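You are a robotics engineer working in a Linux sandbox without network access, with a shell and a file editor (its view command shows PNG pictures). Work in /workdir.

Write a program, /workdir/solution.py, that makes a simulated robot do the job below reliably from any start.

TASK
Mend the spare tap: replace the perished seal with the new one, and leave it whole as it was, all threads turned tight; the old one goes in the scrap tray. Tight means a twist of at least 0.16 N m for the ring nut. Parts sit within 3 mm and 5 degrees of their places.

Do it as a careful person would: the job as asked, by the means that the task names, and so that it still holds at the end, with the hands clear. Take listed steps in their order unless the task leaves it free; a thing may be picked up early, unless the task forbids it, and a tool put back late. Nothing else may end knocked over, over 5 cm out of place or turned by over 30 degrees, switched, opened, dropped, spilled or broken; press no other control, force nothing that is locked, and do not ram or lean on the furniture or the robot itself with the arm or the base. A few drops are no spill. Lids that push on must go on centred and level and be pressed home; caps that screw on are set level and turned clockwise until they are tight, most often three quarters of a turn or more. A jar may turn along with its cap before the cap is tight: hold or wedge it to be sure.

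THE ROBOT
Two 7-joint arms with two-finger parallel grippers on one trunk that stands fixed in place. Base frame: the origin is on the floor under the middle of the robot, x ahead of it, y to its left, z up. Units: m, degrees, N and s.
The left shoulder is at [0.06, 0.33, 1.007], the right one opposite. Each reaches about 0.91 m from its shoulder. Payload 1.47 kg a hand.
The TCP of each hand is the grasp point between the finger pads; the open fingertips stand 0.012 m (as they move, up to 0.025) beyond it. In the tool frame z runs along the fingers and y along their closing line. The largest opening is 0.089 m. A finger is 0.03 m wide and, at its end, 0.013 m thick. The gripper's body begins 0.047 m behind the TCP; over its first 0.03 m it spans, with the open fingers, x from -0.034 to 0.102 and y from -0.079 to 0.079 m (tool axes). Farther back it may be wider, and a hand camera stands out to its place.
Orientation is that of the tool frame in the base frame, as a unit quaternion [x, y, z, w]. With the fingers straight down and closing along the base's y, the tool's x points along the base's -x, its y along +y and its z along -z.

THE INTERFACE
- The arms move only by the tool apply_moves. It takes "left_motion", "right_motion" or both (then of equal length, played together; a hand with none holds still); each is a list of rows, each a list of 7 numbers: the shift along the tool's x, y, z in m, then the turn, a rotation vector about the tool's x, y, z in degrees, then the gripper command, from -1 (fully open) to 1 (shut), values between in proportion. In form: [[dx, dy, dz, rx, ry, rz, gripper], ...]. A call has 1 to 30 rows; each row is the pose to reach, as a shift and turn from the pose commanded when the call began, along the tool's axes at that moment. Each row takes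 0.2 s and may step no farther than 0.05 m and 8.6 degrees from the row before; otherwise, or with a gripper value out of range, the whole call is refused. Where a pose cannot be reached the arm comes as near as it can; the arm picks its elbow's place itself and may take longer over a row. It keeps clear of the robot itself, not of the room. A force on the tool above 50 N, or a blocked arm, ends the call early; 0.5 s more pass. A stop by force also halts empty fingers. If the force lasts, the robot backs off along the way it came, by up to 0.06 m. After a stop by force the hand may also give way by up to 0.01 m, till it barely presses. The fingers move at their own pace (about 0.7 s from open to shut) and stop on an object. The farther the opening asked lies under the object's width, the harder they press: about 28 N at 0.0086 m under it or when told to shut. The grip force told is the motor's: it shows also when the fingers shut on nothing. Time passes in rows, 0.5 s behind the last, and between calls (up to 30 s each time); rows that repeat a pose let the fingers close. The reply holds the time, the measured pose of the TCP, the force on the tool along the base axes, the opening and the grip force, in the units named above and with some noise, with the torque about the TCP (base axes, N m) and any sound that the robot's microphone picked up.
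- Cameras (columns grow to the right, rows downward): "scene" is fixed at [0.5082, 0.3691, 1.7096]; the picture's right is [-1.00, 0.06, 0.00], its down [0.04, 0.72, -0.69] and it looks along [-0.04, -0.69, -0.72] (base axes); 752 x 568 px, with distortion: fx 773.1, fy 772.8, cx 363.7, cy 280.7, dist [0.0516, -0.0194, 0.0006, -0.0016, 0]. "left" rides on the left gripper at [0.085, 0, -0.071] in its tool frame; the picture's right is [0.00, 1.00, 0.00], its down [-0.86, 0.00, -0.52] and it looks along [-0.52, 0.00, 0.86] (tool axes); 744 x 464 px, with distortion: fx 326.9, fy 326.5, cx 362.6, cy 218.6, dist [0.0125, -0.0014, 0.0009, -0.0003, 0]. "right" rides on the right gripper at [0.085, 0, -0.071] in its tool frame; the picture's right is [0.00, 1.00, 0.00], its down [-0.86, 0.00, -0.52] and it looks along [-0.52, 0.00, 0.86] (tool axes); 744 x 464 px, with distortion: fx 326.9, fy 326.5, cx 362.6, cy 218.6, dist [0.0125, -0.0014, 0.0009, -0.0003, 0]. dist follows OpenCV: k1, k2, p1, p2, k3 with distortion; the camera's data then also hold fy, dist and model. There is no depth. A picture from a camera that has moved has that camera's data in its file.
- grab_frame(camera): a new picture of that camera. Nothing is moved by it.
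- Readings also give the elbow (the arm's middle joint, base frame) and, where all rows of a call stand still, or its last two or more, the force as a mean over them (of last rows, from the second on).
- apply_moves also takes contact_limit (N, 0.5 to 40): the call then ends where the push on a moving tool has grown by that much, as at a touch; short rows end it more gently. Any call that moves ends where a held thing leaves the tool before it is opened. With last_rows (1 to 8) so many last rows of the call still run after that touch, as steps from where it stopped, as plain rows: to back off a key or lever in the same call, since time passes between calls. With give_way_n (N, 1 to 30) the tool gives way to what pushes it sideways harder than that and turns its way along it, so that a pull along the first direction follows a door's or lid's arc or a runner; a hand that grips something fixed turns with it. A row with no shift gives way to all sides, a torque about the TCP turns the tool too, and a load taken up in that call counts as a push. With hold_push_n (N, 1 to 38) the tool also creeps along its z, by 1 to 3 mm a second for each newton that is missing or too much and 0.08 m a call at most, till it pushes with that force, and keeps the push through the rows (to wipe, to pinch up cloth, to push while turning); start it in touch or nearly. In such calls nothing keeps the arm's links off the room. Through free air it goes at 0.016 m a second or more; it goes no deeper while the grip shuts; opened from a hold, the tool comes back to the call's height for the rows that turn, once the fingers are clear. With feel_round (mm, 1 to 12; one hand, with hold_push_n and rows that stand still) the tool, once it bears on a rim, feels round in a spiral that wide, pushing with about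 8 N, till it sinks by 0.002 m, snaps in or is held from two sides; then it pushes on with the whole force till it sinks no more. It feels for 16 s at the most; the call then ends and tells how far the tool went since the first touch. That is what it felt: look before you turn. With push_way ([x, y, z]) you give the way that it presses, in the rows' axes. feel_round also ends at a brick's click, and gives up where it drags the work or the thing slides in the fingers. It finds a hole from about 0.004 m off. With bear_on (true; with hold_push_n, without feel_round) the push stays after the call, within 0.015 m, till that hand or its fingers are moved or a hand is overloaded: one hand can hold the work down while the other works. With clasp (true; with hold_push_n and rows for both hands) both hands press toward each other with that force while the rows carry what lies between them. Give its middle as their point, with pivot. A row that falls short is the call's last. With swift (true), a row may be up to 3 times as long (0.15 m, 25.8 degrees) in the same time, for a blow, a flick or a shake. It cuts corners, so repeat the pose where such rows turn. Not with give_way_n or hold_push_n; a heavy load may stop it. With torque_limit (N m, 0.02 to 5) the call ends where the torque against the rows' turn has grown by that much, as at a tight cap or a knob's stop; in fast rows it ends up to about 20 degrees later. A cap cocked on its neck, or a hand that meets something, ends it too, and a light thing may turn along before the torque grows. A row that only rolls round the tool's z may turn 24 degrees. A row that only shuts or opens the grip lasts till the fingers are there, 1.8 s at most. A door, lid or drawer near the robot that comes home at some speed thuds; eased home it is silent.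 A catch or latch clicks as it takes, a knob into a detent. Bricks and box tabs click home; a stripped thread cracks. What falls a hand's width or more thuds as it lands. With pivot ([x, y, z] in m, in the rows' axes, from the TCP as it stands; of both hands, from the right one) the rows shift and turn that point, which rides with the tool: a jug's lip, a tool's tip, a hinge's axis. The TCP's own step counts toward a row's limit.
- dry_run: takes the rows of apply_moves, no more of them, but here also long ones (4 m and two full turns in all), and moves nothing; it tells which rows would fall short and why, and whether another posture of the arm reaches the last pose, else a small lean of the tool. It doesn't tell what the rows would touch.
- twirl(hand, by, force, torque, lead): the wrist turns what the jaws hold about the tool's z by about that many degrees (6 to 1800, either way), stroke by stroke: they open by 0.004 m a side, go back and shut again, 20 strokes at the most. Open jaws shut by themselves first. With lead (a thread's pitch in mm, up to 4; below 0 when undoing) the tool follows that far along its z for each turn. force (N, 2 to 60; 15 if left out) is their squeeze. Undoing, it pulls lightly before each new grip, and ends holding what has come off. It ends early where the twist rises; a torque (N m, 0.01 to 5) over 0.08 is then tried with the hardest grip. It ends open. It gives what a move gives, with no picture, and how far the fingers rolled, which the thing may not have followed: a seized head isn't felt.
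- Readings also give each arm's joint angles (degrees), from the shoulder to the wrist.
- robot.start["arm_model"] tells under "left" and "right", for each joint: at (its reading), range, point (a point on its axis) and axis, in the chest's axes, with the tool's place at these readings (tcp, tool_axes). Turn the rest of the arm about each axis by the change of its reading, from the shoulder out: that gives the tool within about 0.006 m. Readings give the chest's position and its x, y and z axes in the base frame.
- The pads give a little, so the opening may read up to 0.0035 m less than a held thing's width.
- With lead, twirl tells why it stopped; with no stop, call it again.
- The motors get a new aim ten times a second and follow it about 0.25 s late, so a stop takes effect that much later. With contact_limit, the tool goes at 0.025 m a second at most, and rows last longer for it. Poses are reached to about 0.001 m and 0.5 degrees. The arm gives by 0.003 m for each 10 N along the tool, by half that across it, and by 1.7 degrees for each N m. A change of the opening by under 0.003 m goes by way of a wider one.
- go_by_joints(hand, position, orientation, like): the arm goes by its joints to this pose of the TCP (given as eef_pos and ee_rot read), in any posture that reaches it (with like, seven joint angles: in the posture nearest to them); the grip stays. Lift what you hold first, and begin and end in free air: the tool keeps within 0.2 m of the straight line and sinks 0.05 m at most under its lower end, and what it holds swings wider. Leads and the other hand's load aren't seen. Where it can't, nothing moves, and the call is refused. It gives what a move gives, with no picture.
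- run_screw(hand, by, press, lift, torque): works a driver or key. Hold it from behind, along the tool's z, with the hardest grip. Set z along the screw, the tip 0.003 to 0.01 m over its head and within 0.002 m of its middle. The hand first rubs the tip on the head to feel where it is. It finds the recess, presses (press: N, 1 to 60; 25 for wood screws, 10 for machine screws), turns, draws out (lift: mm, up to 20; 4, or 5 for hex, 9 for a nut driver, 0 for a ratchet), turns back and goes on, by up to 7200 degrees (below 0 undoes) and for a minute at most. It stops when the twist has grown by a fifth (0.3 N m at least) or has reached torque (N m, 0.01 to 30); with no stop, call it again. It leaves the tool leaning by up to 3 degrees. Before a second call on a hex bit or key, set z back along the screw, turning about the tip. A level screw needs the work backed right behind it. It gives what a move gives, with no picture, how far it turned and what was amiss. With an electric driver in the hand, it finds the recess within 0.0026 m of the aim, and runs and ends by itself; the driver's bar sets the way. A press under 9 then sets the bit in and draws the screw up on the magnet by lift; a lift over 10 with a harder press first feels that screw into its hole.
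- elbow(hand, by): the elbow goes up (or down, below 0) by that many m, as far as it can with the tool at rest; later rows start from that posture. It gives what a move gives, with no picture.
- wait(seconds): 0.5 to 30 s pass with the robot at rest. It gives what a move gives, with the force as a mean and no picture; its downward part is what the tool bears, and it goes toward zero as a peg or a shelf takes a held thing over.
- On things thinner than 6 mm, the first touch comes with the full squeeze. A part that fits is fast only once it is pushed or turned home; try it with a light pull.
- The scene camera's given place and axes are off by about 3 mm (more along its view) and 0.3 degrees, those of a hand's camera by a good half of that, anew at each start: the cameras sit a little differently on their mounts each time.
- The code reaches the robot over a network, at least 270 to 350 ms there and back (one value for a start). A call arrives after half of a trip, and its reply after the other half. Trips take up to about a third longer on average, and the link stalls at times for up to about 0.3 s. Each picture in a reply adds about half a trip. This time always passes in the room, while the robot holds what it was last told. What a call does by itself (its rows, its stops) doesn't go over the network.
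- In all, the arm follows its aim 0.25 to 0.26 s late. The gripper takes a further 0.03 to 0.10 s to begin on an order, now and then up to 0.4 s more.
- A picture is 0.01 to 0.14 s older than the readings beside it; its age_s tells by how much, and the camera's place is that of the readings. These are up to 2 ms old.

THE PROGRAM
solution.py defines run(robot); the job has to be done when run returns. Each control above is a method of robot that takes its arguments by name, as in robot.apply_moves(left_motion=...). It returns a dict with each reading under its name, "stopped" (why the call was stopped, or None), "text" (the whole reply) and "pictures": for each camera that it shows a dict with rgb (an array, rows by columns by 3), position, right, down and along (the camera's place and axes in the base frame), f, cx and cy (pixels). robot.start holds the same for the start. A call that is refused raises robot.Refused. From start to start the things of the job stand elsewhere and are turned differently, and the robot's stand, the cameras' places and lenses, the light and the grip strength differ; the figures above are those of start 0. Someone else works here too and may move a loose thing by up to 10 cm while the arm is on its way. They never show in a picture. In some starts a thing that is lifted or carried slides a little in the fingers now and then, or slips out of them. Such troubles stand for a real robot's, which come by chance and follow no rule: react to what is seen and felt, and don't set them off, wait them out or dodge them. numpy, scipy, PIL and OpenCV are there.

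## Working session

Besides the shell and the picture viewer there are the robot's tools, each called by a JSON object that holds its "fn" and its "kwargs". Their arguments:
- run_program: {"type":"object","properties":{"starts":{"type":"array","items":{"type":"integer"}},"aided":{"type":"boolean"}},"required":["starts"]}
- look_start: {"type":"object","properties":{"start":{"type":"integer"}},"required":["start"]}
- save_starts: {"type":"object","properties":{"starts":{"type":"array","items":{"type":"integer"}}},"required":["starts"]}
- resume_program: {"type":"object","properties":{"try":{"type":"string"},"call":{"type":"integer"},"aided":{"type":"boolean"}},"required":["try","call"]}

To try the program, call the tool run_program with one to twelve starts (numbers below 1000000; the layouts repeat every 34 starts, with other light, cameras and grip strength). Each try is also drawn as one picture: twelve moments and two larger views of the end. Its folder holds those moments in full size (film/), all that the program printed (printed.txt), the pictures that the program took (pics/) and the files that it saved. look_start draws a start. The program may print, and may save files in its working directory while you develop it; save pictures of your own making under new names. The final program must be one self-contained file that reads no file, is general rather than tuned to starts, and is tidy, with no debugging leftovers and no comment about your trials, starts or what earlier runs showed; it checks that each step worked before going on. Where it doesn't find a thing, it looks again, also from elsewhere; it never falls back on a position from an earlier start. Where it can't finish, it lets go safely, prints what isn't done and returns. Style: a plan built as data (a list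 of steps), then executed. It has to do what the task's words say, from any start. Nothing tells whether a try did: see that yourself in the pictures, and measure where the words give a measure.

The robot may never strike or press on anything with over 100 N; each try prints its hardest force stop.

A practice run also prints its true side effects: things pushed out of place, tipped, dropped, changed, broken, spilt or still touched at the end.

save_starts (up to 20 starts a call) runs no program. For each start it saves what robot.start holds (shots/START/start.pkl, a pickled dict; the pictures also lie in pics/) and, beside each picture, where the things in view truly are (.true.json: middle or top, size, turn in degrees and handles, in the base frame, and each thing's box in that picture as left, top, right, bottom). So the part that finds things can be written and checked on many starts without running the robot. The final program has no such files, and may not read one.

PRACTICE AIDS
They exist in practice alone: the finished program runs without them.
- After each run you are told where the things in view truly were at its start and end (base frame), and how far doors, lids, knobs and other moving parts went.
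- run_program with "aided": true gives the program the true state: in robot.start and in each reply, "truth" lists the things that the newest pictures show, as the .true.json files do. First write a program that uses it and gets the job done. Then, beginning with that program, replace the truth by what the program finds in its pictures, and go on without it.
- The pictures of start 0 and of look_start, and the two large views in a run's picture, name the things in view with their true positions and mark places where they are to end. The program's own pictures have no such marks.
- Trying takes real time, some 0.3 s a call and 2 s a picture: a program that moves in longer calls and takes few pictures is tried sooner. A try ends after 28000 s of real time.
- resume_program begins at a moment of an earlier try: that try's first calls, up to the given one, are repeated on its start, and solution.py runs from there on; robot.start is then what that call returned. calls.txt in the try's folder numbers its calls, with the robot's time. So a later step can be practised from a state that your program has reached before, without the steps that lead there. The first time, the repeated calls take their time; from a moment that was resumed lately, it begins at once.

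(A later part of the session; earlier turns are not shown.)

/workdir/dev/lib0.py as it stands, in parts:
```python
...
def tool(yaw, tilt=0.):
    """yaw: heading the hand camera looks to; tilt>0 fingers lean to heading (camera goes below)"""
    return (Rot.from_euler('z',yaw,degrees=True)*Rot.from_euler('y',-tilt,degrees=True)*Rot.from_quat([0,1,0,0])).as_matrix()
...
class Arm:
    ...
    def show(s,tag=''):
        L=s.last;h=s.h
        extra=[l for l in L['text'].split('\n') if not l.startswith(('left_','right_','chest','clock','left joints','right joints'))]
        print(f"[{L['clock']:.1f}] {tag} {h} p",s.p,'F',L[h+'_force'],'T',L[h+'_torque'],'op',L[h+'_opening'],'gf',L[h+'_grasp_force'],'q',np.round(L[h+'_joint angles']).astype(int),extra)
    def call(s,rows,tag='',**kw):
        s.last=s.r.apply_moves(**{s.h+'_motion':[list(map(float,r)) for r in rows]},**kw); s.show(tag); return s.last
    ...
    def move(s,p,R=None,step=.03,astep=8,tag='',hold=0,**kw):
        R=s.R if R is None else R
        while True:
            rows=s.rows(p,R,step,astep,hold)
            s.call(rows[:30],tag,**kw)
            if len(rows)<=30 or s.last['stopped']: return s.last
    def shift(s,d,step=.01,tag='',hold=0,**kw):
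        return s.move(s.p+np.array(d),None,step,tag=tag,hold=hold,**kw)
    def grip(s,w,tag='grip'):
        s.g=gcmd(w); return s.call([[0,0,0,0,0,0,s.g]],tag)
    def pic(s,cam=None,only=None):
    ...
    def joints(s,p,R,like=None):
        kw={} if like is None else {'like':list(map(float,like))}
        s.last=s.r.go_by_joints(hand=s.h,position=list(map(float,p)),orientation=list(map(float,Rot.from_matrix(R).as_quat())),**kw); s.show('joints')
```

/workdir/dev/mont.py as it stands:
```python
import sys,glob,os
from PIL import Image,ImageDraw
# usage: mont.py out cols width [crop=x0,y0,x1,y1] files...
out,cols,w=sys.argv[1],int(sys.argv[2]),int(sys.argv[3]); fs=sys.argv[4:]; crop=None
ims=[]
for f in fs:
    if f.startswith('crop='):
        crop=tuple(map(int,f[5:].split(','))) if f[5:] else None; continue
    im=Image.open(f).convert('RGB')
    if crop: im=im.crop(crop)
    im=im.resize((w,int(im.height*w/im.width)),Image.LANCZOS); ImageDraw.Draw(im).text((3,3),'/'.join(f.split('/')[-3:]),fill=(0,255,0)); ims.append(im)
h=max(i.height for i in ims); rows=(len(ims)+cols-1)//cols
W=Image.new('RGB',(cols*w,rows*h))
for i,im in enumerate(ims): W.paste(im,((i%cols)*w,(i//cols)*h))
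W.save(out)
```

View /workdir/pics/a.png

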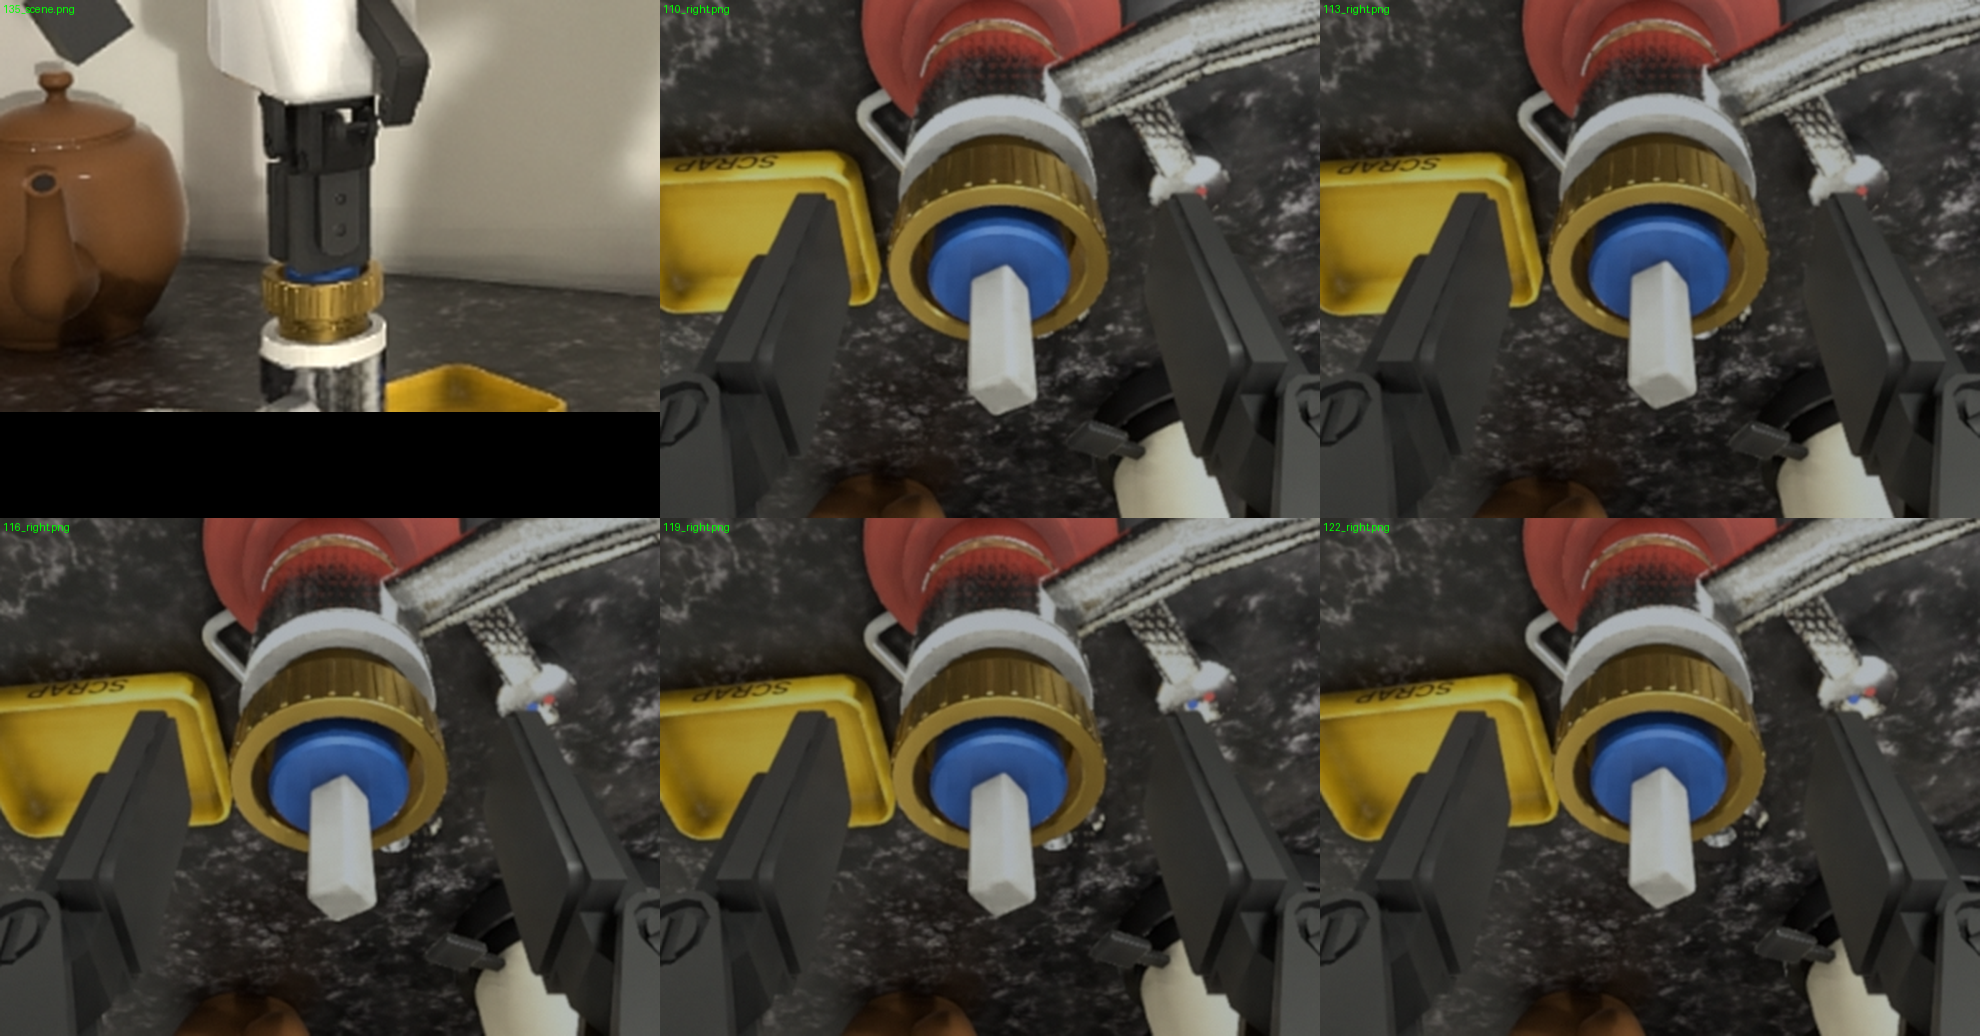

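```bash
cd /workdir; python3 - <<'E'
s=open('dev/lib0.py').read()
s=s.replace("'F',L[h+'_force']","'F',L.get(h+'_mean force',L[h+'_force'])")
s+='''
def spin(A,deg,dz,step=20,hold=2,tag='spin',**kw):
    n=max(1,int(np.ceil(abs(deg)/step)))
    return A.call([[0,0,dz*min(1,i/n),0,0,deg*min(1,i/n),A.g] for i in range(1,n+1+hold)],tag,**kw)
'''
open('dev/lib0.py','w').write(s)
E
cat > dev/e4.py <<'E'
def run(robot):
    A=Arm(robot,'right'); B=Arm(robot,'left')
    T=np.array([.49,-.16,0])
    spin(A,120,0)
    A.grip(0)
    for i in range(4):
        spin(A,0,-.001,hold=3); 
    A.pic(only=['nut'])
    for i in range(6):
        spin(A,-10,0,hold=3)
    A.pic(only=['nut'])
    for i in range(3):
        spin(A,0,-.001,hold=3); 
    A.pic(only=['nut'])
E
cat dev/lib0.py dev/e4.py > solution.py
```

```text
(no output)
```

{"fn": "resume_program", "kwargs": {"try": "runs/008_start34", "call": 79, "aided": true}}

```text
start 34: the program ran to its end; ended at 454 s after 18 calls; force stops 0; side effects: mx nut is still touched; picture: runs/009_start34/film.png
truly, at the start (base frame, m): new seal middle [0.378, -0.393, 0.904], turned 166.0 degrees; swivel spout middle [0.49, -0.096, 1.0], turned -90.0 degrees; slip ring middle [0.49, -0.159, 1.014], turned -90.0 degrees; tap shroud middle [0.49, -0.16, 1.036], turned -90.0 degrees; tap handle middle [0.456, -0.16, 1.07], turned -90.0 degrees; perished seal middle [0.49, -0.16, 0.964], turned -90.0 degrees; scrap top [0.521, -0.323, 0.904], turned -118.0 degrees
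truly, at the end (base frame, m): new seal middle [0.378, -0.393, 0.904], turned 166.0 degrees; swivel spout middle [0.49, -0.096, 1.0], turned -90.0 degrees; slip ring middle [0.49, -0.16, 1.014], turned -86.0 degrees; ring nut middle [0.491, -0.16, 1.041], turned 18.0 degrees; tap shroud middle [0.641, -0.221, 0.915], turned -90.0 degrees; tap handle middle [0.569, -0.119, 0.917], turned -90.0 degrees; perished seal middle [0.49, -0.16, 0.964], turned -90.0 degrees; scrap top [0.521, -0.323, 0.904], turned -118.0 degrees; scrap tray middle [0.521, -0.323, 0.911], turned -118.0 degrees; kettle switch middle [0.743, -0.238, 0.938], turned to 0.0 degrees (shut 0.0, open 14.0); kettle lid middle [0.841, -0.186, 1.115], turned to -0.0 degrees (shut 0.0, open 82.0); kettle middle [0.84, -0.214, 1.014], turned -90.0 degrees; kettle base middle [0.84, -0.182, 0.911], turned -90.0 degrees; teapot middle [0.8, -0.45, 0.959], turned -60.0 degrees; teapot lid middle [0.802, -0.453, 1.029], turned -60.0 degrees; kitchen scale middle [0.83, 0.09, 0.909], turned -90.0 degrees
truly, parts that move: kettle switch turns from 0 (shut) to 14 (open) degrees: 0 at the start, 0 to 0 on the way, 0 at the end; kitchen scale tare button slides from 0 (shut) to 2 (open) mm: -0 at the start, -0 to -0 on the way, -0 at the end; kettle lid turns from 0 (shut) to 82 (open) degrees: -0 at the start, -0 to -0 on the way, -0 at the end
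[428.1] spin right p [ 0.4898 -0.1599  1.0524] F [0.06, 0.18, 0.13] T [0.0, -0.01, 0.02] op 0.0671 gf 0.0 q [  9  -4  12 107   1  76  -8] []
[430.1] grip right p [ 0.49   -0.1602  1.0526] F [0.08, 0.02, -0.08] T [0.0, -0.02, 0.0] op 0.0456 gf 27.7 q [  9  -4  12 107   1  77  -8] []
[431.8] spin right p [ 0.49   -0.1602  1.0526] F [0.18, 2.45, -2.21] T [0.07, -0.01, 0.04] op 0.0456 gf 27.9 q [  9  -4  12 107   1  77  -8] []
[433.5] spin right p [ 0.4901 -0.161   1.055 ] F [-0.73, 1.91, -1.07] T [0.07, 0.02, 0.0] op 0.0456 gf 27.4 q [  9  -4  12 106   1  77  -8] []
[435.2] spin right p [ 0.49   -0.1605  1.0554] F [-0.11, 0.16, -0.72] T [-0.01, 0.0, 0.0] op 0.0456 gf 27.5 q [  9  -4  12 106   1  77  -8] []
[437.0] spin right p [ 0.4902 -0.1604  1.0564] F [0.07, 0.13, -0.63] T [0.0, 0.01, 0.02] op 0.0456 gf 27.3 q [  9  -4  12 106   1  77  -8] []
     ring nut [0.49, -0.16, 1.038] [0.046, 0.046, 0.014] -42.0 0 [1.031, 1.045]
[439.5] spin right p [ 0.4901 -0.1604  1.0566] F [-0.04, -0.32, -0.86] T [0.03, -0.04, -0.02] op 0.0456 gf 28.1 q [  9  -4  12 106   1  77 -18] []
[441.2] spin right p [ 0.4901 -0.1606  1.0572] F [-0.13, 0.06, -0.66] T [0.0, -0.01, 0.01] op 0.0456 gf 27.6 q [ 10  -4  11 106   1  78 -28] []
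[442.9] spin right p [ 0.4901 -0.1606  1.0569] F [0.05, -0.07, -0.7] T [0.02, -0.01, 0.02] op 0.0456 gf 27.4 q [ 10  -3  11 106   1  78 -38] []
[444.5] spin right p [ 0.49   -0.1607  1.0567] F [0.04, -0.18, -0.46] T [-0.02, -0.01, 0.02] op 0.0456 gf 27.7 q [ 10  -4  11 106   1  77 -48] []
[446.2] spin right p [ 0.49   -0.1606  1.0572] F [-0.05, 0.13, -0.43] T [0.0, -0.03, 0.0] op 0.0456 gf 27.6 q [ 10  -4  10 106   1  77 -58] []
[447.8] spin right p [ 0.49   -0.1606  1.0567] F [-0.24, -0.19, -0.61] T [0.0, -0.03, -0.02] op 0.0456 gf 27.2 q [ 11  -4  10 106   1  77 -68] []
     ring nut [0.49, -0.161, 1.039] [0.046, 0.046, 0.014] 18.0 1 [1.031, 1.046]
[450.1] spin right p [ 0.4907 -0.1604  1.0574] F [0.24, 0.16, -0.59] T [0.01, -0.03, 0.02] op 0.0456 gf 27.4 q [ 11  -4  10 106   1  77 -68] []
[451.8] spin right p [ 0.4908 -0.1604  1.0587] F [-0.2, -0.06, -0.78] T [-0.03, -0.01, -0.01] op 0.0456 gf 27.7 q [ 11  -4  10 106   1  77 -68] []
[453.4] spin right p [ 0.4908 -0.1603  1.0593] F [0.3, 0.17, -0.29] T [0.0, -0.04, -0.02] op 0.0456 gf 27.9 q [ 11  -4  10 106   1  78 -68] []
     ring nut [0.491, -0.16, 1.041] [0.046, 0.046, 0.014] 18.0 1 [1.034, 1.049]
```

```bash
cd /workdir; cat runs/009_start34/printed.txt
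```

```text
[428.1] spin right p [ 0.4898 -0.1599  1.0524] F [0.06, 0.18, 0.13] T [0.0, -0.01, 0.02] op 0.0671 gf 0.0 q [  9  -4  12 107   1  76  -8] []
[430.1] grip right p [ 0.49   -0.1602  1.0526] F [0.08, 0.02, -0.08] T [0.0, -0.02, 0.0] op 0.0456 gf 27.7 q [  9  -4  12 107   1  77  -8] []
[431.8] spin right p [ 0.49   -0.1602  1.0526] F [0.18, 2.45, -2.21] T [0.07, -0.01, 0.04] op 0.0456 gf 27.9 q [  9  -4  12 107   1  77  -8] []
[433.5] spin right p [ 0.4901 -0.161   1.055 ] F [-0.73, 1.91, -1.07] T [0.07, 0.02, 0.0] op 0.0456 gf 27.4 q [  9  -4  12 106   1  77  -8] []
[435.2] spin right p [ 0.49   -0.1605  1.0554] F [-0.11, 0.16, -0.72] T [-0.01, 0.0, 0.0] op 0.0456 gf 27.5 q [  9  -4  12 106   1  77  -8] []
[437.0] spin right p [ 0.4902 -0.1604  1.0564] F [0.07, 0.13, -0.63] T [0.0, 0.01, 0.02] op 0.0456 gf 27.3 q [  9  -4  12 106   1  77  -8] []
     ring nut [0.49, -0.16, 1.038] [0.046, 0.046, 0.014] -42.0 0 [1.031, 1.045]
[439.5] spin right p [ 0.4901 -0.1604  1.0566] F [-0.04, -0.32, -0.86] T [0.03, -0.04, -0.02] op 0.0456 gf 28.1 q [  9  -4  12 106   1  77 -18] []
[441.2] spin right p [ 0.4901 -0.1606  1.0572] F [-0.13, 0.06, -0.66] T [0.0, -0.01, 0.01] op 0.0456 gf 27.6 q [ 10  -4  11 106   1  78 -28] []
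[442.9] spin right p [ 0.4901 -0.1606  1.0569] F [0.05, -0.07, -0.7] T [0.02, -0.01, 0.02] op 0.0456 gf 27.4 q [ 10  -3  11 106   1  78 -38] []
[444.5] spin right p [ 0.49   -0.1607  1.0567] F [0.04, -0.18, -0.46] T [-0.02, -0.01, 0.02] op 0.0456 gf 27.7 q [ 10  -4  11 106   1  77 -48] []
[446.2] spin right p [ 0.49   -0.1606  1.0572] F [-0.05, 0.13, -0.43] T [0.0, -0.03, 0.0] op 0.0456 gf 27.6 q [ 10  -4  10 106   1  77 -58] []
[447.8] spin right p [ 0.49   -0.1606  1.0567] F [-0.24, -0.19, -0.61] T [0.0, -0.03, -0.02] op 0.0456 gf 27.2 q [ 11  -4  10 106   1  77 -68] []
     ring nut [0.49, -0.161, 1.039] [0.046, 0.046, 0.014] 18.0 1 [1.031, 1.046]
[450.1] spin right p [ 0.4907 -0.1604  1.0574] F [0.24, 0.16, -0.59] T [0.01, -0.03, 0.02] op 0.0456 gf 27.4 q [ 11  -4  10 106   1  77 -68] []
[451.8] spin right p [ 0.4908 -0.1604  1.0587] F [-0.2, -0.06, -0.78] T [-0.03, -0.01, -0.01] op 0.0456 gf 27.7 q [ 11  -4  10 106   1  77 -68] []
[453.4] spin right p [ 0.4908 -0.1603  1.0593] F [0.3, 0.17, -0.29] T [0.0, -0.04, -0.02] op 0.0456 gf 27.9 q [ 11  -4  10 106   1  78 -68] []
     ring nut [0.491, -0.16, 1.041] [0.046, 0.046, 0.014] 18.0 1 [1.034, 1.049]
```

```bash
cd /workdir; tail -3 runs/009_start34/calls.txt
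cat > dev/e5.py <<'E'
def run(robot):
    A=Arm(robot,'right'); B=Arm(robot,'left')
    T=np.array([.49,-.16,0])
    A.shift([0,0,.06]); A.pic(only=['nut'])
    A.last=robot.wait(seconds=1); A.show()
    A.move([.39,-.12,1.12],tool(0)); A.pic(only=['nut'])
    A.move([.39,-.12,.95],tool(0))
    A.shift([0,0,-.04],step=.004,contact_limit=4); A.pic(only=['nut'])
    A.grip(.07); A.shift([0,0,.06]); A.pic(only=['nut'])
    A.move([.39,-.12,1.12],tool(0))
    A.move(T+[0,0,1.11],tool(0)); A.pic(only=['slip'])
    A.move(T+[0,0,1.0345],tool(0),step=.01,hold=2); A.move(T+[0,0,1.0345],hold=2)
    A.grip(0); A.pic(only=['slip','spout'])
    for i in range(3): spin(A,0,-.003,hold=3)
    A.shift([0,0,.07]); A.pic(only=['slip','spout']);A.pic('scene',only=['xx'])
    A.move([.39,-.22,1.12],tool(0))
    A.move([.39,-.22,.95],tool(0))
    A.shift([0,0,-.04],step=.004,contact_limit=4); A.pic(only=['slip'])
    A.grip(.07); A.shift([0,0,.06]); A.pic(only=['slip'])
    A.move([.39,-.22,1.12],tool(0))
    A.move(T+[0,0,1.12],tool(0)); A.pic(only=['spout'])
    A.move(T+[0,.06,1.12],tool(-90)); A.pic(only=['spout'])
    A.grip(.045)
    A.move(T+[0,.06,1.012],tool(-90),step=.01,contact_limit=5); A.pic(only=['spout'])
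    A.grip(0); A.pic(only=['spout'])
    for i in range(3): spin(A,0,-.003,hold=3)
    A.pic(only=['spout','perished'])
    A.shift([0,0,.115],contact_limit=10);A.pic(only=['spout','perished']);A.pic('scene',only=['xx'])
    A.last=robot.wait(seconds=1); A.show()
E
cat dev/lib0.py dev/e5.py > solution.py
```

```text
95 451.8 s apply_moves
96 453.4 s apply_moves
97 453.8 s grab_frame
```

{"fn": "resume_program", "kwargs": {"try": "runs/009_start34", "call": 96, "aided": true}}

```text
start 34: the program ran to its end; ended at 534 s after 49 calls; force stops 0; side effects: mx spout is still touched; picture: runs/010_start34/film.png
truly, at the start (base frame, m): new seal middle [0.378, -0.393, 0.904], turned 166.0 degrees; swivel spout middle [0.49, -0.096, 1.0], turned -90.0 degrees; slip ring middle [0.49, -0.159, 1.014], turned -90.0 degrees; tap shroud middle [0.49, -0.16, 1.036], turned -90.0 degrees; tap handle middle [0.456, -0.16, 1.07], turned -90.0 degrees; perished seal middle [0.49, -0.16, 0.964], turned -90.0 degrees; scrap top [0.521, -0.323, 0.904], turned -118.0 degrees
truly, at the end (base frame, m): new seal middle [0.378, -0.393, 0.904], turned 166.0 degrees; swivel spout middle [0.49, -0.095, 1.124], turned -90.0 degrees; slip ring middle [0.39, -0.219, 0.904], turned -85.0 degrees; ring nut middle [0.388, -0.119, 0.907], turned 110.0 degrees; tap shroud middle [0.641, -0.221, 0.915], turned -90.0 degrees; tap handle middle [0.569, -0.119, 0.917], turned -90.0 degrees; perished seal middle [0.49, -0.16, 0.964], turned -90.0 degrees; scrap top [0.521, -0.323, 0.904], turned -118.0 degrees; scrap tray middle [0.521, -0.323, 0.911], turned -118.0 degrees; kettle switch middle [0.743, -0.238, 0.938], turned to 0.0 degrees (shut 0.0, open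 14.0); kettle lid middle [0.841, -0.186, 1.115], turned to -0.0 degrees (shut 0.0, open 82.0); kettle middle [0.84, -0.214, 1.014], turned -90.0 degrees; kettle base middle [0.84, -0.182, 0.911], turned -90.0 degrees; kitchen scale middle [0.83, 0.09, 0.909], turned -90.0 degrees
truly, parts that move: kettle switch turns from 0 (shut) to 14 (open) degrees: 0 at the start, 0 to 0 on the way, 0 at the end; kitchen scale tare button slides from 0 (shut) to 2 (open) mm: -0 at the start, -0 to -0 on the way, -0 at the end; kettle lid turns from 0 (shut) to 82 (open) degrees: -0 at the start, -0 to -0 on the way, -0 at the end; left pan cupboard door turns from 0 (shut) to 108 (open) degrees: 0 at the start, 0 to 0 on the way, 0 at the end
, 0.0] op 0.07 gf 0.2 q [  19  -21    0  145    0   56 -161] []
[501.5]  right p [ 0.3902 -0.22    0.9848] F [-0.8, 0.2, 0.3] T [-0.01, 0.05, -0.03] op 0.07 gf 0.0 q [  19  -24   -1  138    0   67 -161] []
     slip ring [0.39, -0.219, 0.904] [0.048, 0.048, 0.008] -85.0 0 [0.9, 0.908]
[503.9]  right p [ 0.3918 -0.2205  1.1199] F [0.6, 0.3, -0.3] T [-0.01, 0.02, 0.0] op 0.07 gf 0.0 q [  20  -24   -1  115    0   89 -161] []
[505.7]  right p [ 0.4897 -0.162   1.1195] F [0.5, 0.4, -0.6] T [-0.01, 0.03, 0.02] op 0.07 gf 0.0 q [  21   -2    0   94    0   88 -159] []
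     swivel spout [0.49, -0.096, 1.0] [0.176, 0.049, 0.066] -90.0 1 [0.966, 1.034]
[509.5]  right p [ 0.4887 -0.0977  1.1205] F [0.6, 1.0, 0.1] T [-0.01, -0.01, 0.0] op 0.07 gf 0.1 q [ 24   3   4  88   0  89 -62] []
     swivel spout [0.49, -0.096, 1.0] [0.176, 0.049, 0.066] -90.0 1 [0.966, 1.034]
[511.6] grip right p [ 0.4888 -0.0979  1.1205] F [-0.01, -0.05, -0.02] T [0.0, 0.02, -0.01] op 0.0448 gf 0.0 q [ 24   3   4  88   0  89 -62] []
[516.8]  right p [ 0.49   -0.1005  1.0114] F [-0.6, 0.2, 0.2] T [0.0, 0.03, 0.02] op 0.0448 gf 0.0 q [ 24   2   4 107   0  71 -62] []
     swivel spout [0.49, -0.096, 1.0] [0.176, 0.049, 0.066] -90.0 1 [0.966, 1.034]
[518.9] grip right p [ 0.4901 -0.1004  1.0118] F [0.09, 0.39, 0.06] T [-0.02, -0.01, 0.0] op 0.021 gf 27.5 q [ 24   2   4 107   0  71 -62] []
     swivel spout [0.49, -0.096, 1.0] [0.176, 0.049, 0.066] -90.0 1 [0.965, 1.035]
[521.1] spin right p [ 0.4905 -0.1006  1.0136] F [-0.52, -0.24, -2.75] T [0.05, 0.0, -0.06] op 0.021 gf 28.0 q [ 24   2   4 107   0  71 -62] []
[522.8] spin right p [ 0.4906 -0.1008  1.0166] F [-0.36, -0.55, -2.46] T [0.07, 0.0, -0.07] op 0.021 gf 27.6 q [ 24   2   4 106   0  72 -62] []
[524.5] spin right p [ 0.4904 -0.1003  1.02  ] F [-0.72, -1.75, -2.45] T [0.09, 0.0, -0.03] op 0.021 gf 28.2 q [ 24   2   4 106   0  72 -62] []
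     swivel spout [0.49, -0.096, 1.008] [0.176, 0.049, 0.066] -90.0 1 [0.974, 1.043]
     perished seal [0.49, -0.16, 0.964] [0.048, 0.048, 0.008] -90.0 0 [0.96, 0.968]
[530.5]  right p [ 0.4901 -0.0994  1.1361] F [0.4, 0.2, -2.7] T [0.1, -0.01, -0.03] op 0.021 gf 28.1 q [ 24   4   5  85   0  92 -62] []
     swivel spout [0.49, -0.095, 1.124] [0.176, 0.049, 0.066] -90.0 1 [1.089, 1.159]
     perished seal [0.49, -0.16, 0.964] [0.048, 0.048, 0.008] -90.0 0 [0.96, 0.968]
[533.5]  right p [ 0.4901 -0.0995  1.1361] F [-0.15, -0.34, -2.13] T [0.04, -0.02, -0.01] op 0.021 gf 27.8 q [ 24   4   5  85   0  92 -62] []
```

```bash
cd /workdir; cut -c1-200 runs/010_start34/printed.txt | head -60
```

```text
[455.4]  right p [ 0.4897 -0.1598  1.12  ] F [-0.8, -0.2, -1.2] T [0.0, 0.03, -0.01] op 0.0455 gf 27.5 q [ 11  -2  10  94   1  88 -68] []
     ring nut [0.49, -0.16, 1.102] [0.046, 0.046, 0.014] 19.0 0 [1.095, 1.109]
[457.9]  right p [ 0.4897 -0.1598  1.1197] F [0.14, 0.08, -0.52] T [0.0, 0.03, -0.03] op 0.0455 gf 27.6 q [ 11  -2  10  94   1  88 -68] []
[461.2]  right p [ 0.3902 -0.1206  1.1199] F [0.6, 0.4, -0.7] T [0.02, 0.02, 0.01] op 0.0455 gf 27.5 q [  21  -16    9  108    2   88 -150] []
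     ring nut [0.391, -0.121, 1.102] [0.046, 0.046, 0.014] 109.0 1 [1.095, 1.109]
[463.8]  right p [ 0.3889 -0.1194  0.9489] F [0.7, 0.7, -0.5] T [0.0, -0.02, 0.0] op 0.0455 gf 27.7 q [  22  -14   10  134    3   60 -150] []
[466.4]  right p [ 0.3883 -0.1194  0.9248] F [0.1, -0.1, -0.1] T [-0.01, -0.02, 0.0] op 0.0455 gf 27.8 q [  23  -12   10  137    2   55 -150] ["stopped in row 9 (right hand): the force on the tool cha
     ring nut [0.388, -0.12, 0.907] [0.046, 0.046, 0.014] 110.0 0 [0.9, 0.914]
[468.2] grip right p [ 0.3884 -0.1193  0.9248] F [0.16, -0.23, -0.09] T [0.02, 0.0, -0.01] op 0.0698 gf 0.0 q [  23  -12   10  137    2   55 -150] []
[470.3]  right p [ 0.3898 -0.1196  0.9851] F [0.6, 0.1, -0.3] T [-0.03, 0.01, 0.03] op 0.0698 gf 0.0 q [  23  -16    9  130    3   66 -150] []
     ring nut [0.388, -0.119, 0.907] [0.046, 0.046, 0.014] 110.0 0 [0.9, 0.914]
[472.7]  right p [ 0.3906 -0.1206  1.1189] F [-0.1, 0.0, -0.4] T [-0.02, 0.02, -0.01] op 0.0698 gf 0.0 q [  23  -16    8  108    2   88 -149] []
[474.6]  right p [ 0.4895 -0.1605  1.1127] F [0.8, 0.1, -1.5] T [0.01, 0.0, -0.01] op 0.0698 gf 0.1 q [  19   -3    2   96    0   87 -159] []
     slip ring [0.49, -0.16, 1.014] [0.048, 0.048, 0.008] -86.0 1 [1.01, 1.019]
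[478.1]  right p [ 0.4912 -0.1587  1.0328] F [-0.14, -0.08, 0.03] T [0.0, 0.0, 0.0] op 0.0698 gf 0.1 q [  19   -3    3  109    0   74 -159] []
[479.5]  right p [ 0.4901 -0.1601  1.0353] F [-0.02, -0.27, -0.01] T [-0.01, -0.04, 0.0] op 0.0698 gf 0.1 q [  19   -3    3  109    0   74 -159] []
[481.5] grip right p [ 0.4898 -0.1602  1.0352] F [-0.04, 0.04, 0.05] T [0.01, -0.01, -0.02] op 0.0479 gf 27.3 q [  19   -3    3  110    0   74 -158] []
     swivel spout [0.49, -0.096, 1.0] [0.176, 0.049, 0.066] -90.0 1 [0.966, 1.034]
     slip ring [0.489, -0.16, 1.014] [0.048, 0.048, 0.008] -86.0 1 [1.01, 1.019]
[483.8] spin right p [ 0.4898 -0.1603  1.038 ] F [0.02, 0.19, -0.23] T [-0.02, 0.01, -0.02] op 0.0479 gf 27.6 q [  19   -3    3  109    0   74 -158] []
[485.5] spin right p [ 0.4898 -0.1601  1.0408] F [2.46, -0.26, -0.54] T [-0.02, -0.08, 0.02] op 0.0479 gf 28.3 q [  19   -4    3  109    0   75 -158] []
[487.2] spin right p [ 0.4896 -0.1602  1.044 ] F [1.86, -0.5, -0.36] T [-0.01, -0.04, -0.01] op 0.0479 gf 28.0 q [  19   -4    3  108    0   75 -158] []
[489.7]  right p [ 0.489  -0.1607  1.1141] F [-0.5, -0.2, -0.6] T [-0.01, 0.02, -0.01] op 0.0479 gf 27.5 q [  19   -3    3   96    0   87 -158] []
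     swivel spout [0.49, -0.096, 1.0] [0.176, 0.049, 0.066] -90.0 1 [0.966, 1.034]
     slip ring [0.489, -0.161, 1.093] [0.048, 0.048, 0.008] -86.0 1 [1.089, 1.098]
[492.6]  right p [ 0.3895 -0.2196  1.12  ] F [0.2, 0.6, -0.4] T [0.0, -0.03, 0.01] op 0.0479 gf 27.9 q [  18  -24    1  115    0   89 -162] []
[494.7]  right p [ 0.3897 -0.2196  0.9484] F [0.4, 0.3, 0.6] T [-0.03, 0.05, 0.03] op 0.0479 gf 28.1 q [  19  -23    0  142    0   60 -161] []
[497.2]  right p [ 0.3905 -0.219   0.9249] F [0.0, 0.1, 1.2] T [0.0, -0.03, 0.02] op 0.0479 gf 27.4 q [  19  -21    0  145    0   56 -161] ["stopped in row 8 (right hand): the force on the tool change
     slip ring [0.39, -0.219, 0.904] [0.048, 0.048, 0.008] -86.0 1 [0.9, 0.909]
[499.2] grip right p [ 0.3905 -0.219   0.9249] F [-0.07, -0.12, 0.03] T [-0.01, 0.0, 0.0] op 0.07 gf 0.2 q [  19  -21    0  145    0   56 -161] []
[501.5]  right p [ 0.3902 -0.22    0.9848] F [-0.8, 0.2, 0.3] T [-0.01, 0.05, -0.03] op 0.07 gf 0.0 q [  19  -24   -1  138    0   67 -161] []
     slip ring [0.39, -0.219, 0.904] [0.048, 0.048, 0.008] -85.0 0 [0.9, 0.908]
[503.9]  right p [ 0.3918 -0.2205  1.1199] F [0.6, 0.3, -0.3] T [-0.01, 0.02, 0.0] op 0.07 gf 0.0 q [  20  -24   -1  115    0   89 -161] []
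[505.7]  right p [ 0.4897 -0.162   1.1195] F [0.5, 0.4, -0.6] T [-0.01, 0.03, 0.02] op 0.07 gf 0.0 q [  21   -2    0   94    0   88 -159] []
     swivel spout [0.49, -0.096, 1.0] [0.176, 0.049, 0.066] -90.0 1 [0.966, 1.034]
[509.5]  right p [ 0.4887 -0.0977  1.1205] F [0.6, 1.0, 0.1] T [-0.01, -0.01, 0.0] op 0.07 gf 0.1 q [ 24   3   4  88   0  89 -62] []
     swivel spout [0.49, -0.096, 1.0] [0.176, 0.049, 0.066] -90.0 1 [0.966, 1.034]
[511.6] grip right p [ 0.4888 -0.0979  1.1205] F [-0.01, -0.05, -0.02] T [0.0, 0.02, -0.01] op 0.0448 gf 0.0 q [ 24   3   4  88   0  89 -62] []
[516.8]  right p [ 0.49   -0.1005  1.0114] F [-0.6, 0.2, 0.2] T [0.0, 0.03, 0.02] op 0.0448 gf 0.0 q [ 24   2   4 107   0  71 -62] []
     swivel spout [0.49, -0.096, 1.0] [0.176, 0.049, 0.066] -90.0 1 [0.966, 1.034]
[518.9] grip right p [ 0.4901 -0.1004  1.0118] F [0.09, 0.39, 0.06] T [-0.02, -0.01, 0.0] op 0.021 gf 27.5 q [ 24   2   4 107   0  71 -62] []
     swivel spout [0.49, -0.096, 1.0] [0.176, 0.049, 0.066] -90.0 1 [0.965, 1.035]
[521.1] spin right p [ 0.4905 -0.1006  1.0136] F [-0.52, -0.24, -2.75] T [0.05, 0.0, -0.06] op 0.021 gf 28.0 q [ 24   2   4 107   0  71 -62] []
[522.8] spin right p [ 0.4906 -0.1008  1.0166] F [-0.36, -0.55, -2.46] T [0.07, 0.0, -0.07] op 0.021 gf 27.6 q [ 24   2   4 106   0  72 -62] []
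[524.5] spin right p [ 0.4904 -0.1003  1.02  ] F [-0.72, -1.75, -2.45] T [0.09, 0.0, -0.03] op 0.021 gf 28.2 q [ 24   2   4 106   0  72 -62] []
     swivel spout [0.49, -0.096, 1.008] [0.176, 0.049, 0.066] -90.0 1 [0.974, 1.043]
     perished seal [0.49, -0.16, 0.964] [0.048, 0.048, 0.008] -90.0 0 [0.96, 0.968]
[530.5]  right p [ 0.4901 -0.0994  1.1361] F [0.4, 0.2, -2.7] T [0.1, -0.01, -0.03] op 0.021 gf 28.1 q [ 24   4   5  85   0  92 -62] []
     swivel spout [0.49, -0.095, 1.124] [0.176, 0.049, 0.066] -90.0 1 [1.089, 1.159]
     perished seal [0.49, -0.16, 0.964] [0.048, 0.048, 0.008] -90.0 0 [0.96, 0.968]
[533.5]  right p [ 0.4901 -0.0995  1.1361] F [-0.15, -0.34, -2.13] T [0.04, -0.02, -0.01] op 0.021 gf 27.8 q [ 24   4   5  85   0  92 -62] []
```

```bash
cd /workdir/runs/010_start34; tail -3 calls.txt; ls pics | grep png | tr '\n' ' '; cd pics; R=($(ls *right.png)); python3 /workdir/dev/mont.py /workdir/pics/a.png 3 660 crop=20,280,400,560 $(ls *scene.png | tail -1) crop= ${R[0]} ${R[3]} ${R[6]} ${R[8]} ${R[9]} ${R[10]} ${R[12]} ${R[14]}
```

```text
143 530.9 s grab_frame
144 531.4 s grab_frame
145 533.5 s wait
134_right.png 137_right.png 140_right.png 143_right.png 147_right.png 151_right.png 156_right.png 157_scene.png 161_right.png 164_right.png 167_right.png 169_right.png 173_right.png 175_right.png 179_right.png 181_right.png 182_scene.png 
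```

View /workdir/pics/a.png

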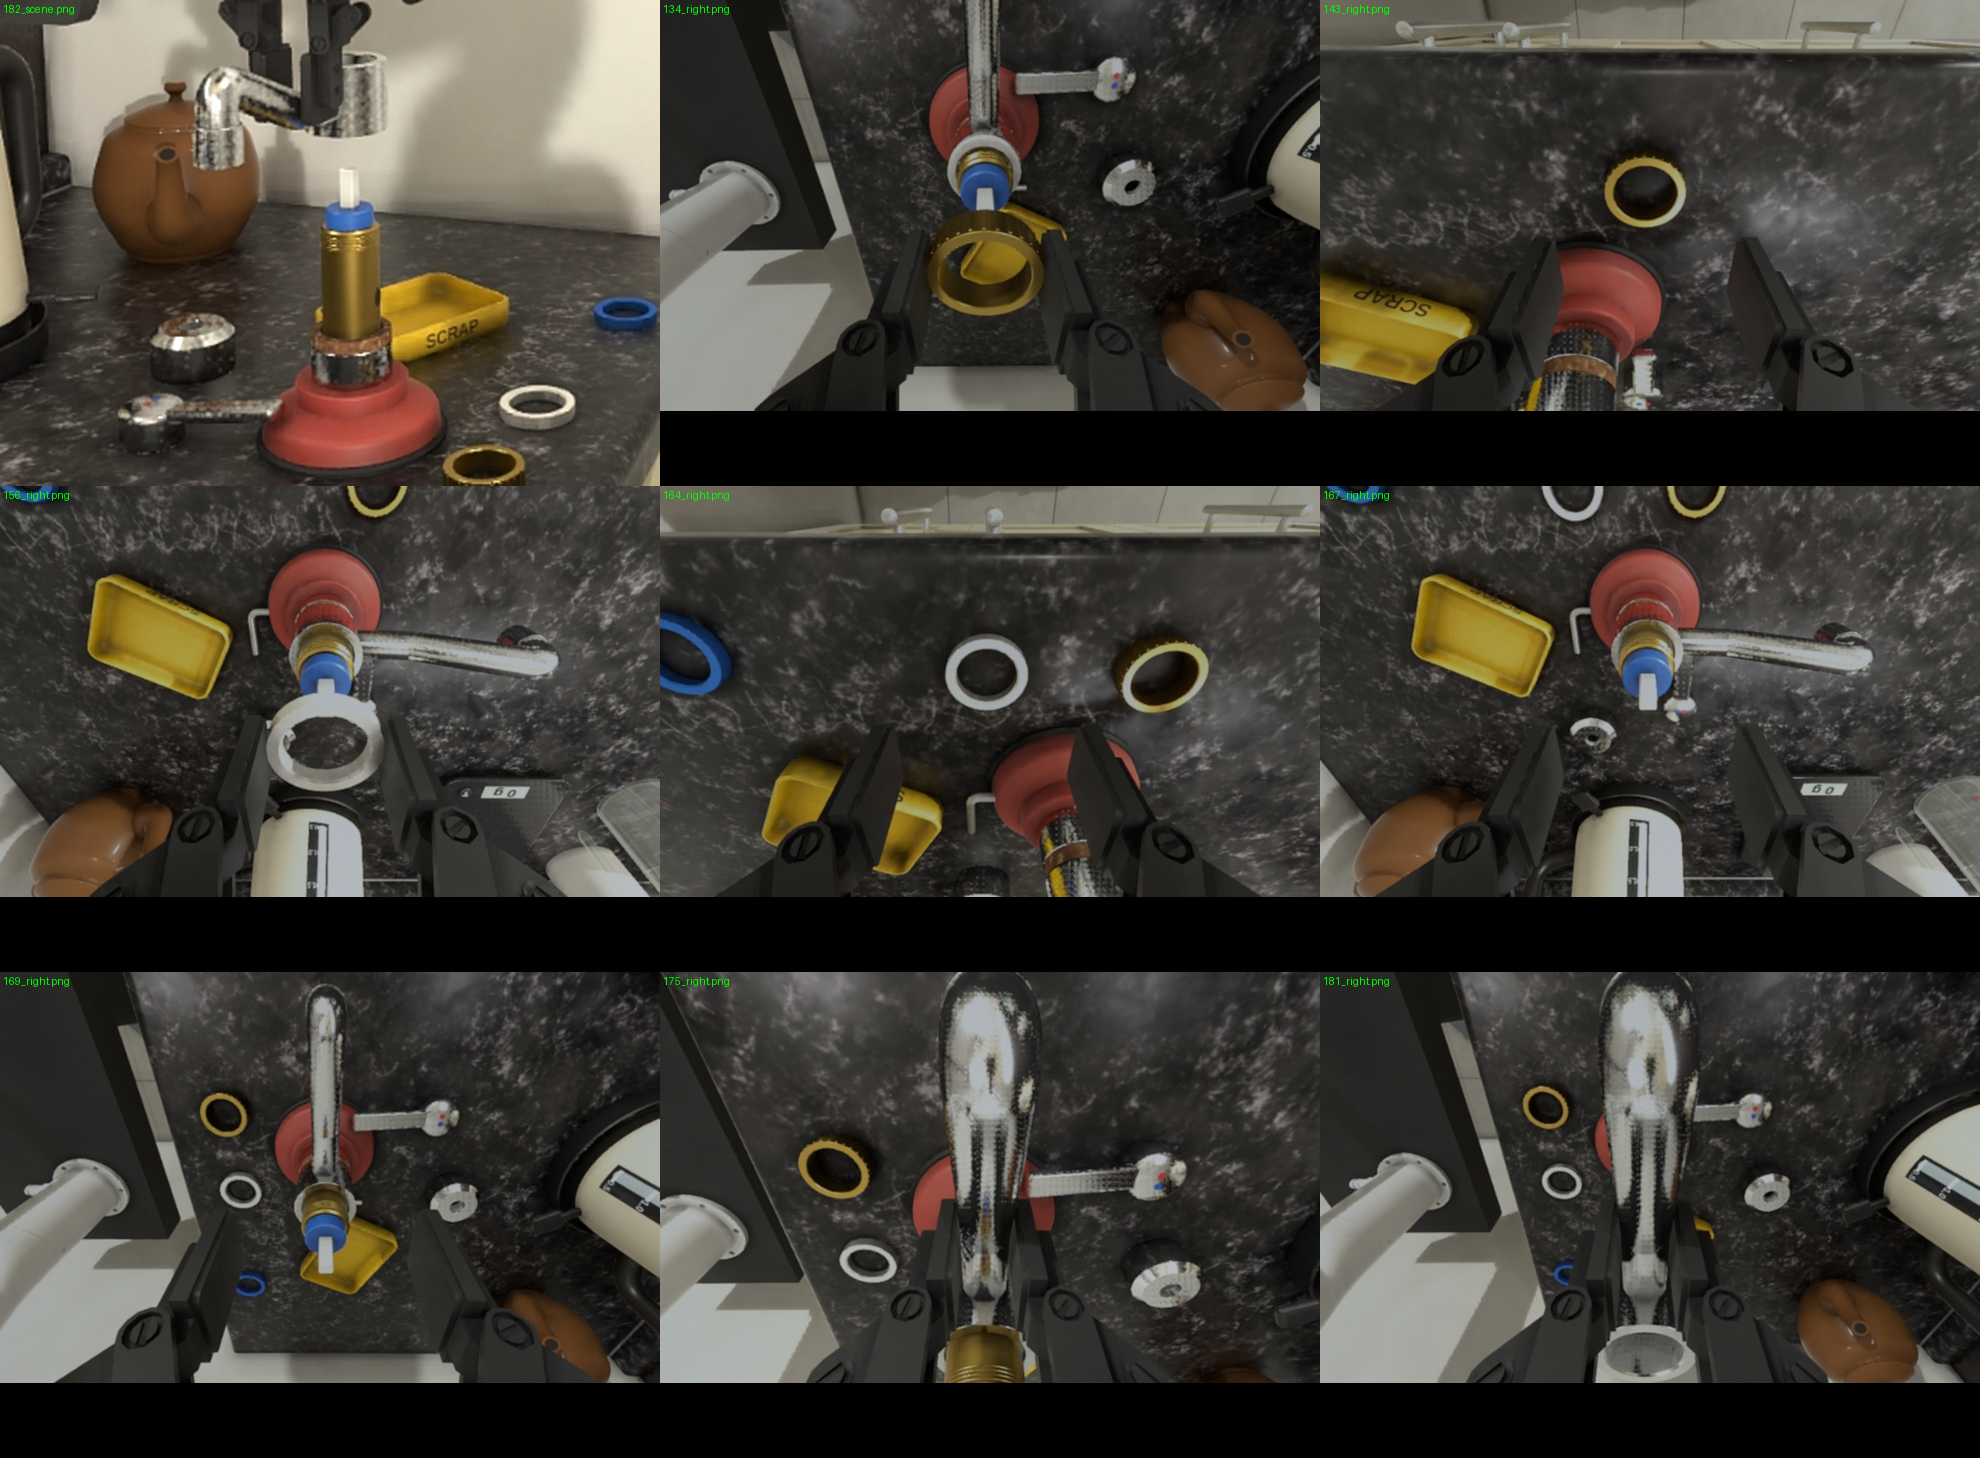

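```bash
cd /workdir; cat > dev/cam.py <<'E'
import numpy as np, json, cv2
from PIL import Image
np.set_printoptions(precision=4,suppress=True,linewidth=200)
def load(png):
    c=json.load(open(png[:-4]+'.json'))
    for k in ('position','right','down','along','dist'): c[k]=np.array(c[k],float)
    c['rgb']=np.array(Image.open(png).convert('RGB')); return c
def K(c): return np.array([[c['f'],0,c['cx']],[0,c['fy'],c['cy']],[0,0,1]])
def M(c): return np.array([c['right'],c['down'],c['along']])
def proj(c,P):
    P=np.asarray(P,float); q=(P.reshape(-1,3)-c['position'])@M(c).T
    x,y=q[:,0]/q[:,2],q[:,1]/q[:,2]; k1,k2,p1,p2,k3=c['dist']; r=x*x+y*y; g=1+k1*r+k2*r*r
    return np.stack([c['cx']+c['f']*(x*g+2*p1*x*y+p2*(r+2*x*x)),c['cy']+c['fy']*(y*g+2*p2*x*y+p1*(r+2*y*y))],-1).reshape(P.shape[:-1]+(2,))
def ray(c,uv):
    n=cv2.undistortPoints(np.array(uv,float).reshape(-1,1,2),K(c),c['dist']).reshape(-1,2)
    return np.c_[n,np.ones(len(n))]@M(c)
def hit(c,uv,v,ax=2):
    d=ray(c,uv); return c['position']+d*((v-c['position'][ax])/d[:,ax])[:,None]
def plane(c,o,u,v,ur,vr,res,grid=0.01):
    a=np.arange(ur[0],ur[1],res); b=np.arange(vr[1],vr[0],-res)
    P=np.array(o)+a[None,:,None]*np.array(u)+b[:,None,None]*np.array(v)
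    uv=proj(c,P).astype(np.float32); im=cv2.remap(c['rgb'],uv[...,0],uv[...,1],cv2.INTER_CUBIC)
    if grid:
        for g in np.arange(np.ceil(ur[0]/grid)*grid,ur[1],grid):
            x=int(round((g-ur[0])/res)); im[::4,min(x,im.shape[1]-1)]=(0,255,0); cv2.putText(im,f'{g*1000:.0f}',(x+1,10),0,.35,(255,0,255))
        for g in np.arange(np.ceil(vr[0]/grid)*grid,vr[1],grid):
            y=int(round((vr[1]-g)/res)); im[min(y,im.shape[0]-1),::4]=(0,255,0); cv2.putText(im,f'{g*1000:.0f}',(0,y-1),0,.35,(255,0,255))
    return im
E
python3 - <<'E'
import sys; sys.path.insert(0,'dev')
from cam import *
c=load('shots/0/pics/000_scene.png')
print(hit(c,[(437,195),(10,209),(508,560)],.9))
c=load('runs/010_start34/pics/157_scene.png'); print(c['position'])
a=plane(c,[.489,-.1607,1.1141],[-1,0,0],[0,0,1],(-.1,.14),(-.05,.25),.0004,.02)
c=load('runs/010_start34/pics/182_scene.png')
d=np.array([.49,-.16,0])-c['position']; d[2]=0; d/=np.linalg.norm(d); u=np.cross(d,[0,0,1])
b=plane(c,[.49,-.16,0],u,[0,0,1],(-.07,.07),(.89,1.0775),.00025,.01)
e=plane(load('shots/31/pics/000_scene.png'),[.44,-.16,.9],[0,1,0],[-1,0,0],(-.45,.3),(-.45,.3),.001,.05)
h=min(a.shape[0],b.shape[0],e.shape[0])
Image.fromarray(np.hstack([a[:h],b[:h],e[:h]])).save('pics/a.png')
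E
```

```text
[[ 0.3291 -0.5963  0.9   ]
 [ 1.0072 -0.6016  0.9   ]
 [ 0.3311  0.0149  0.9   ]]
[0.1298 0.5569 1.2768]
```

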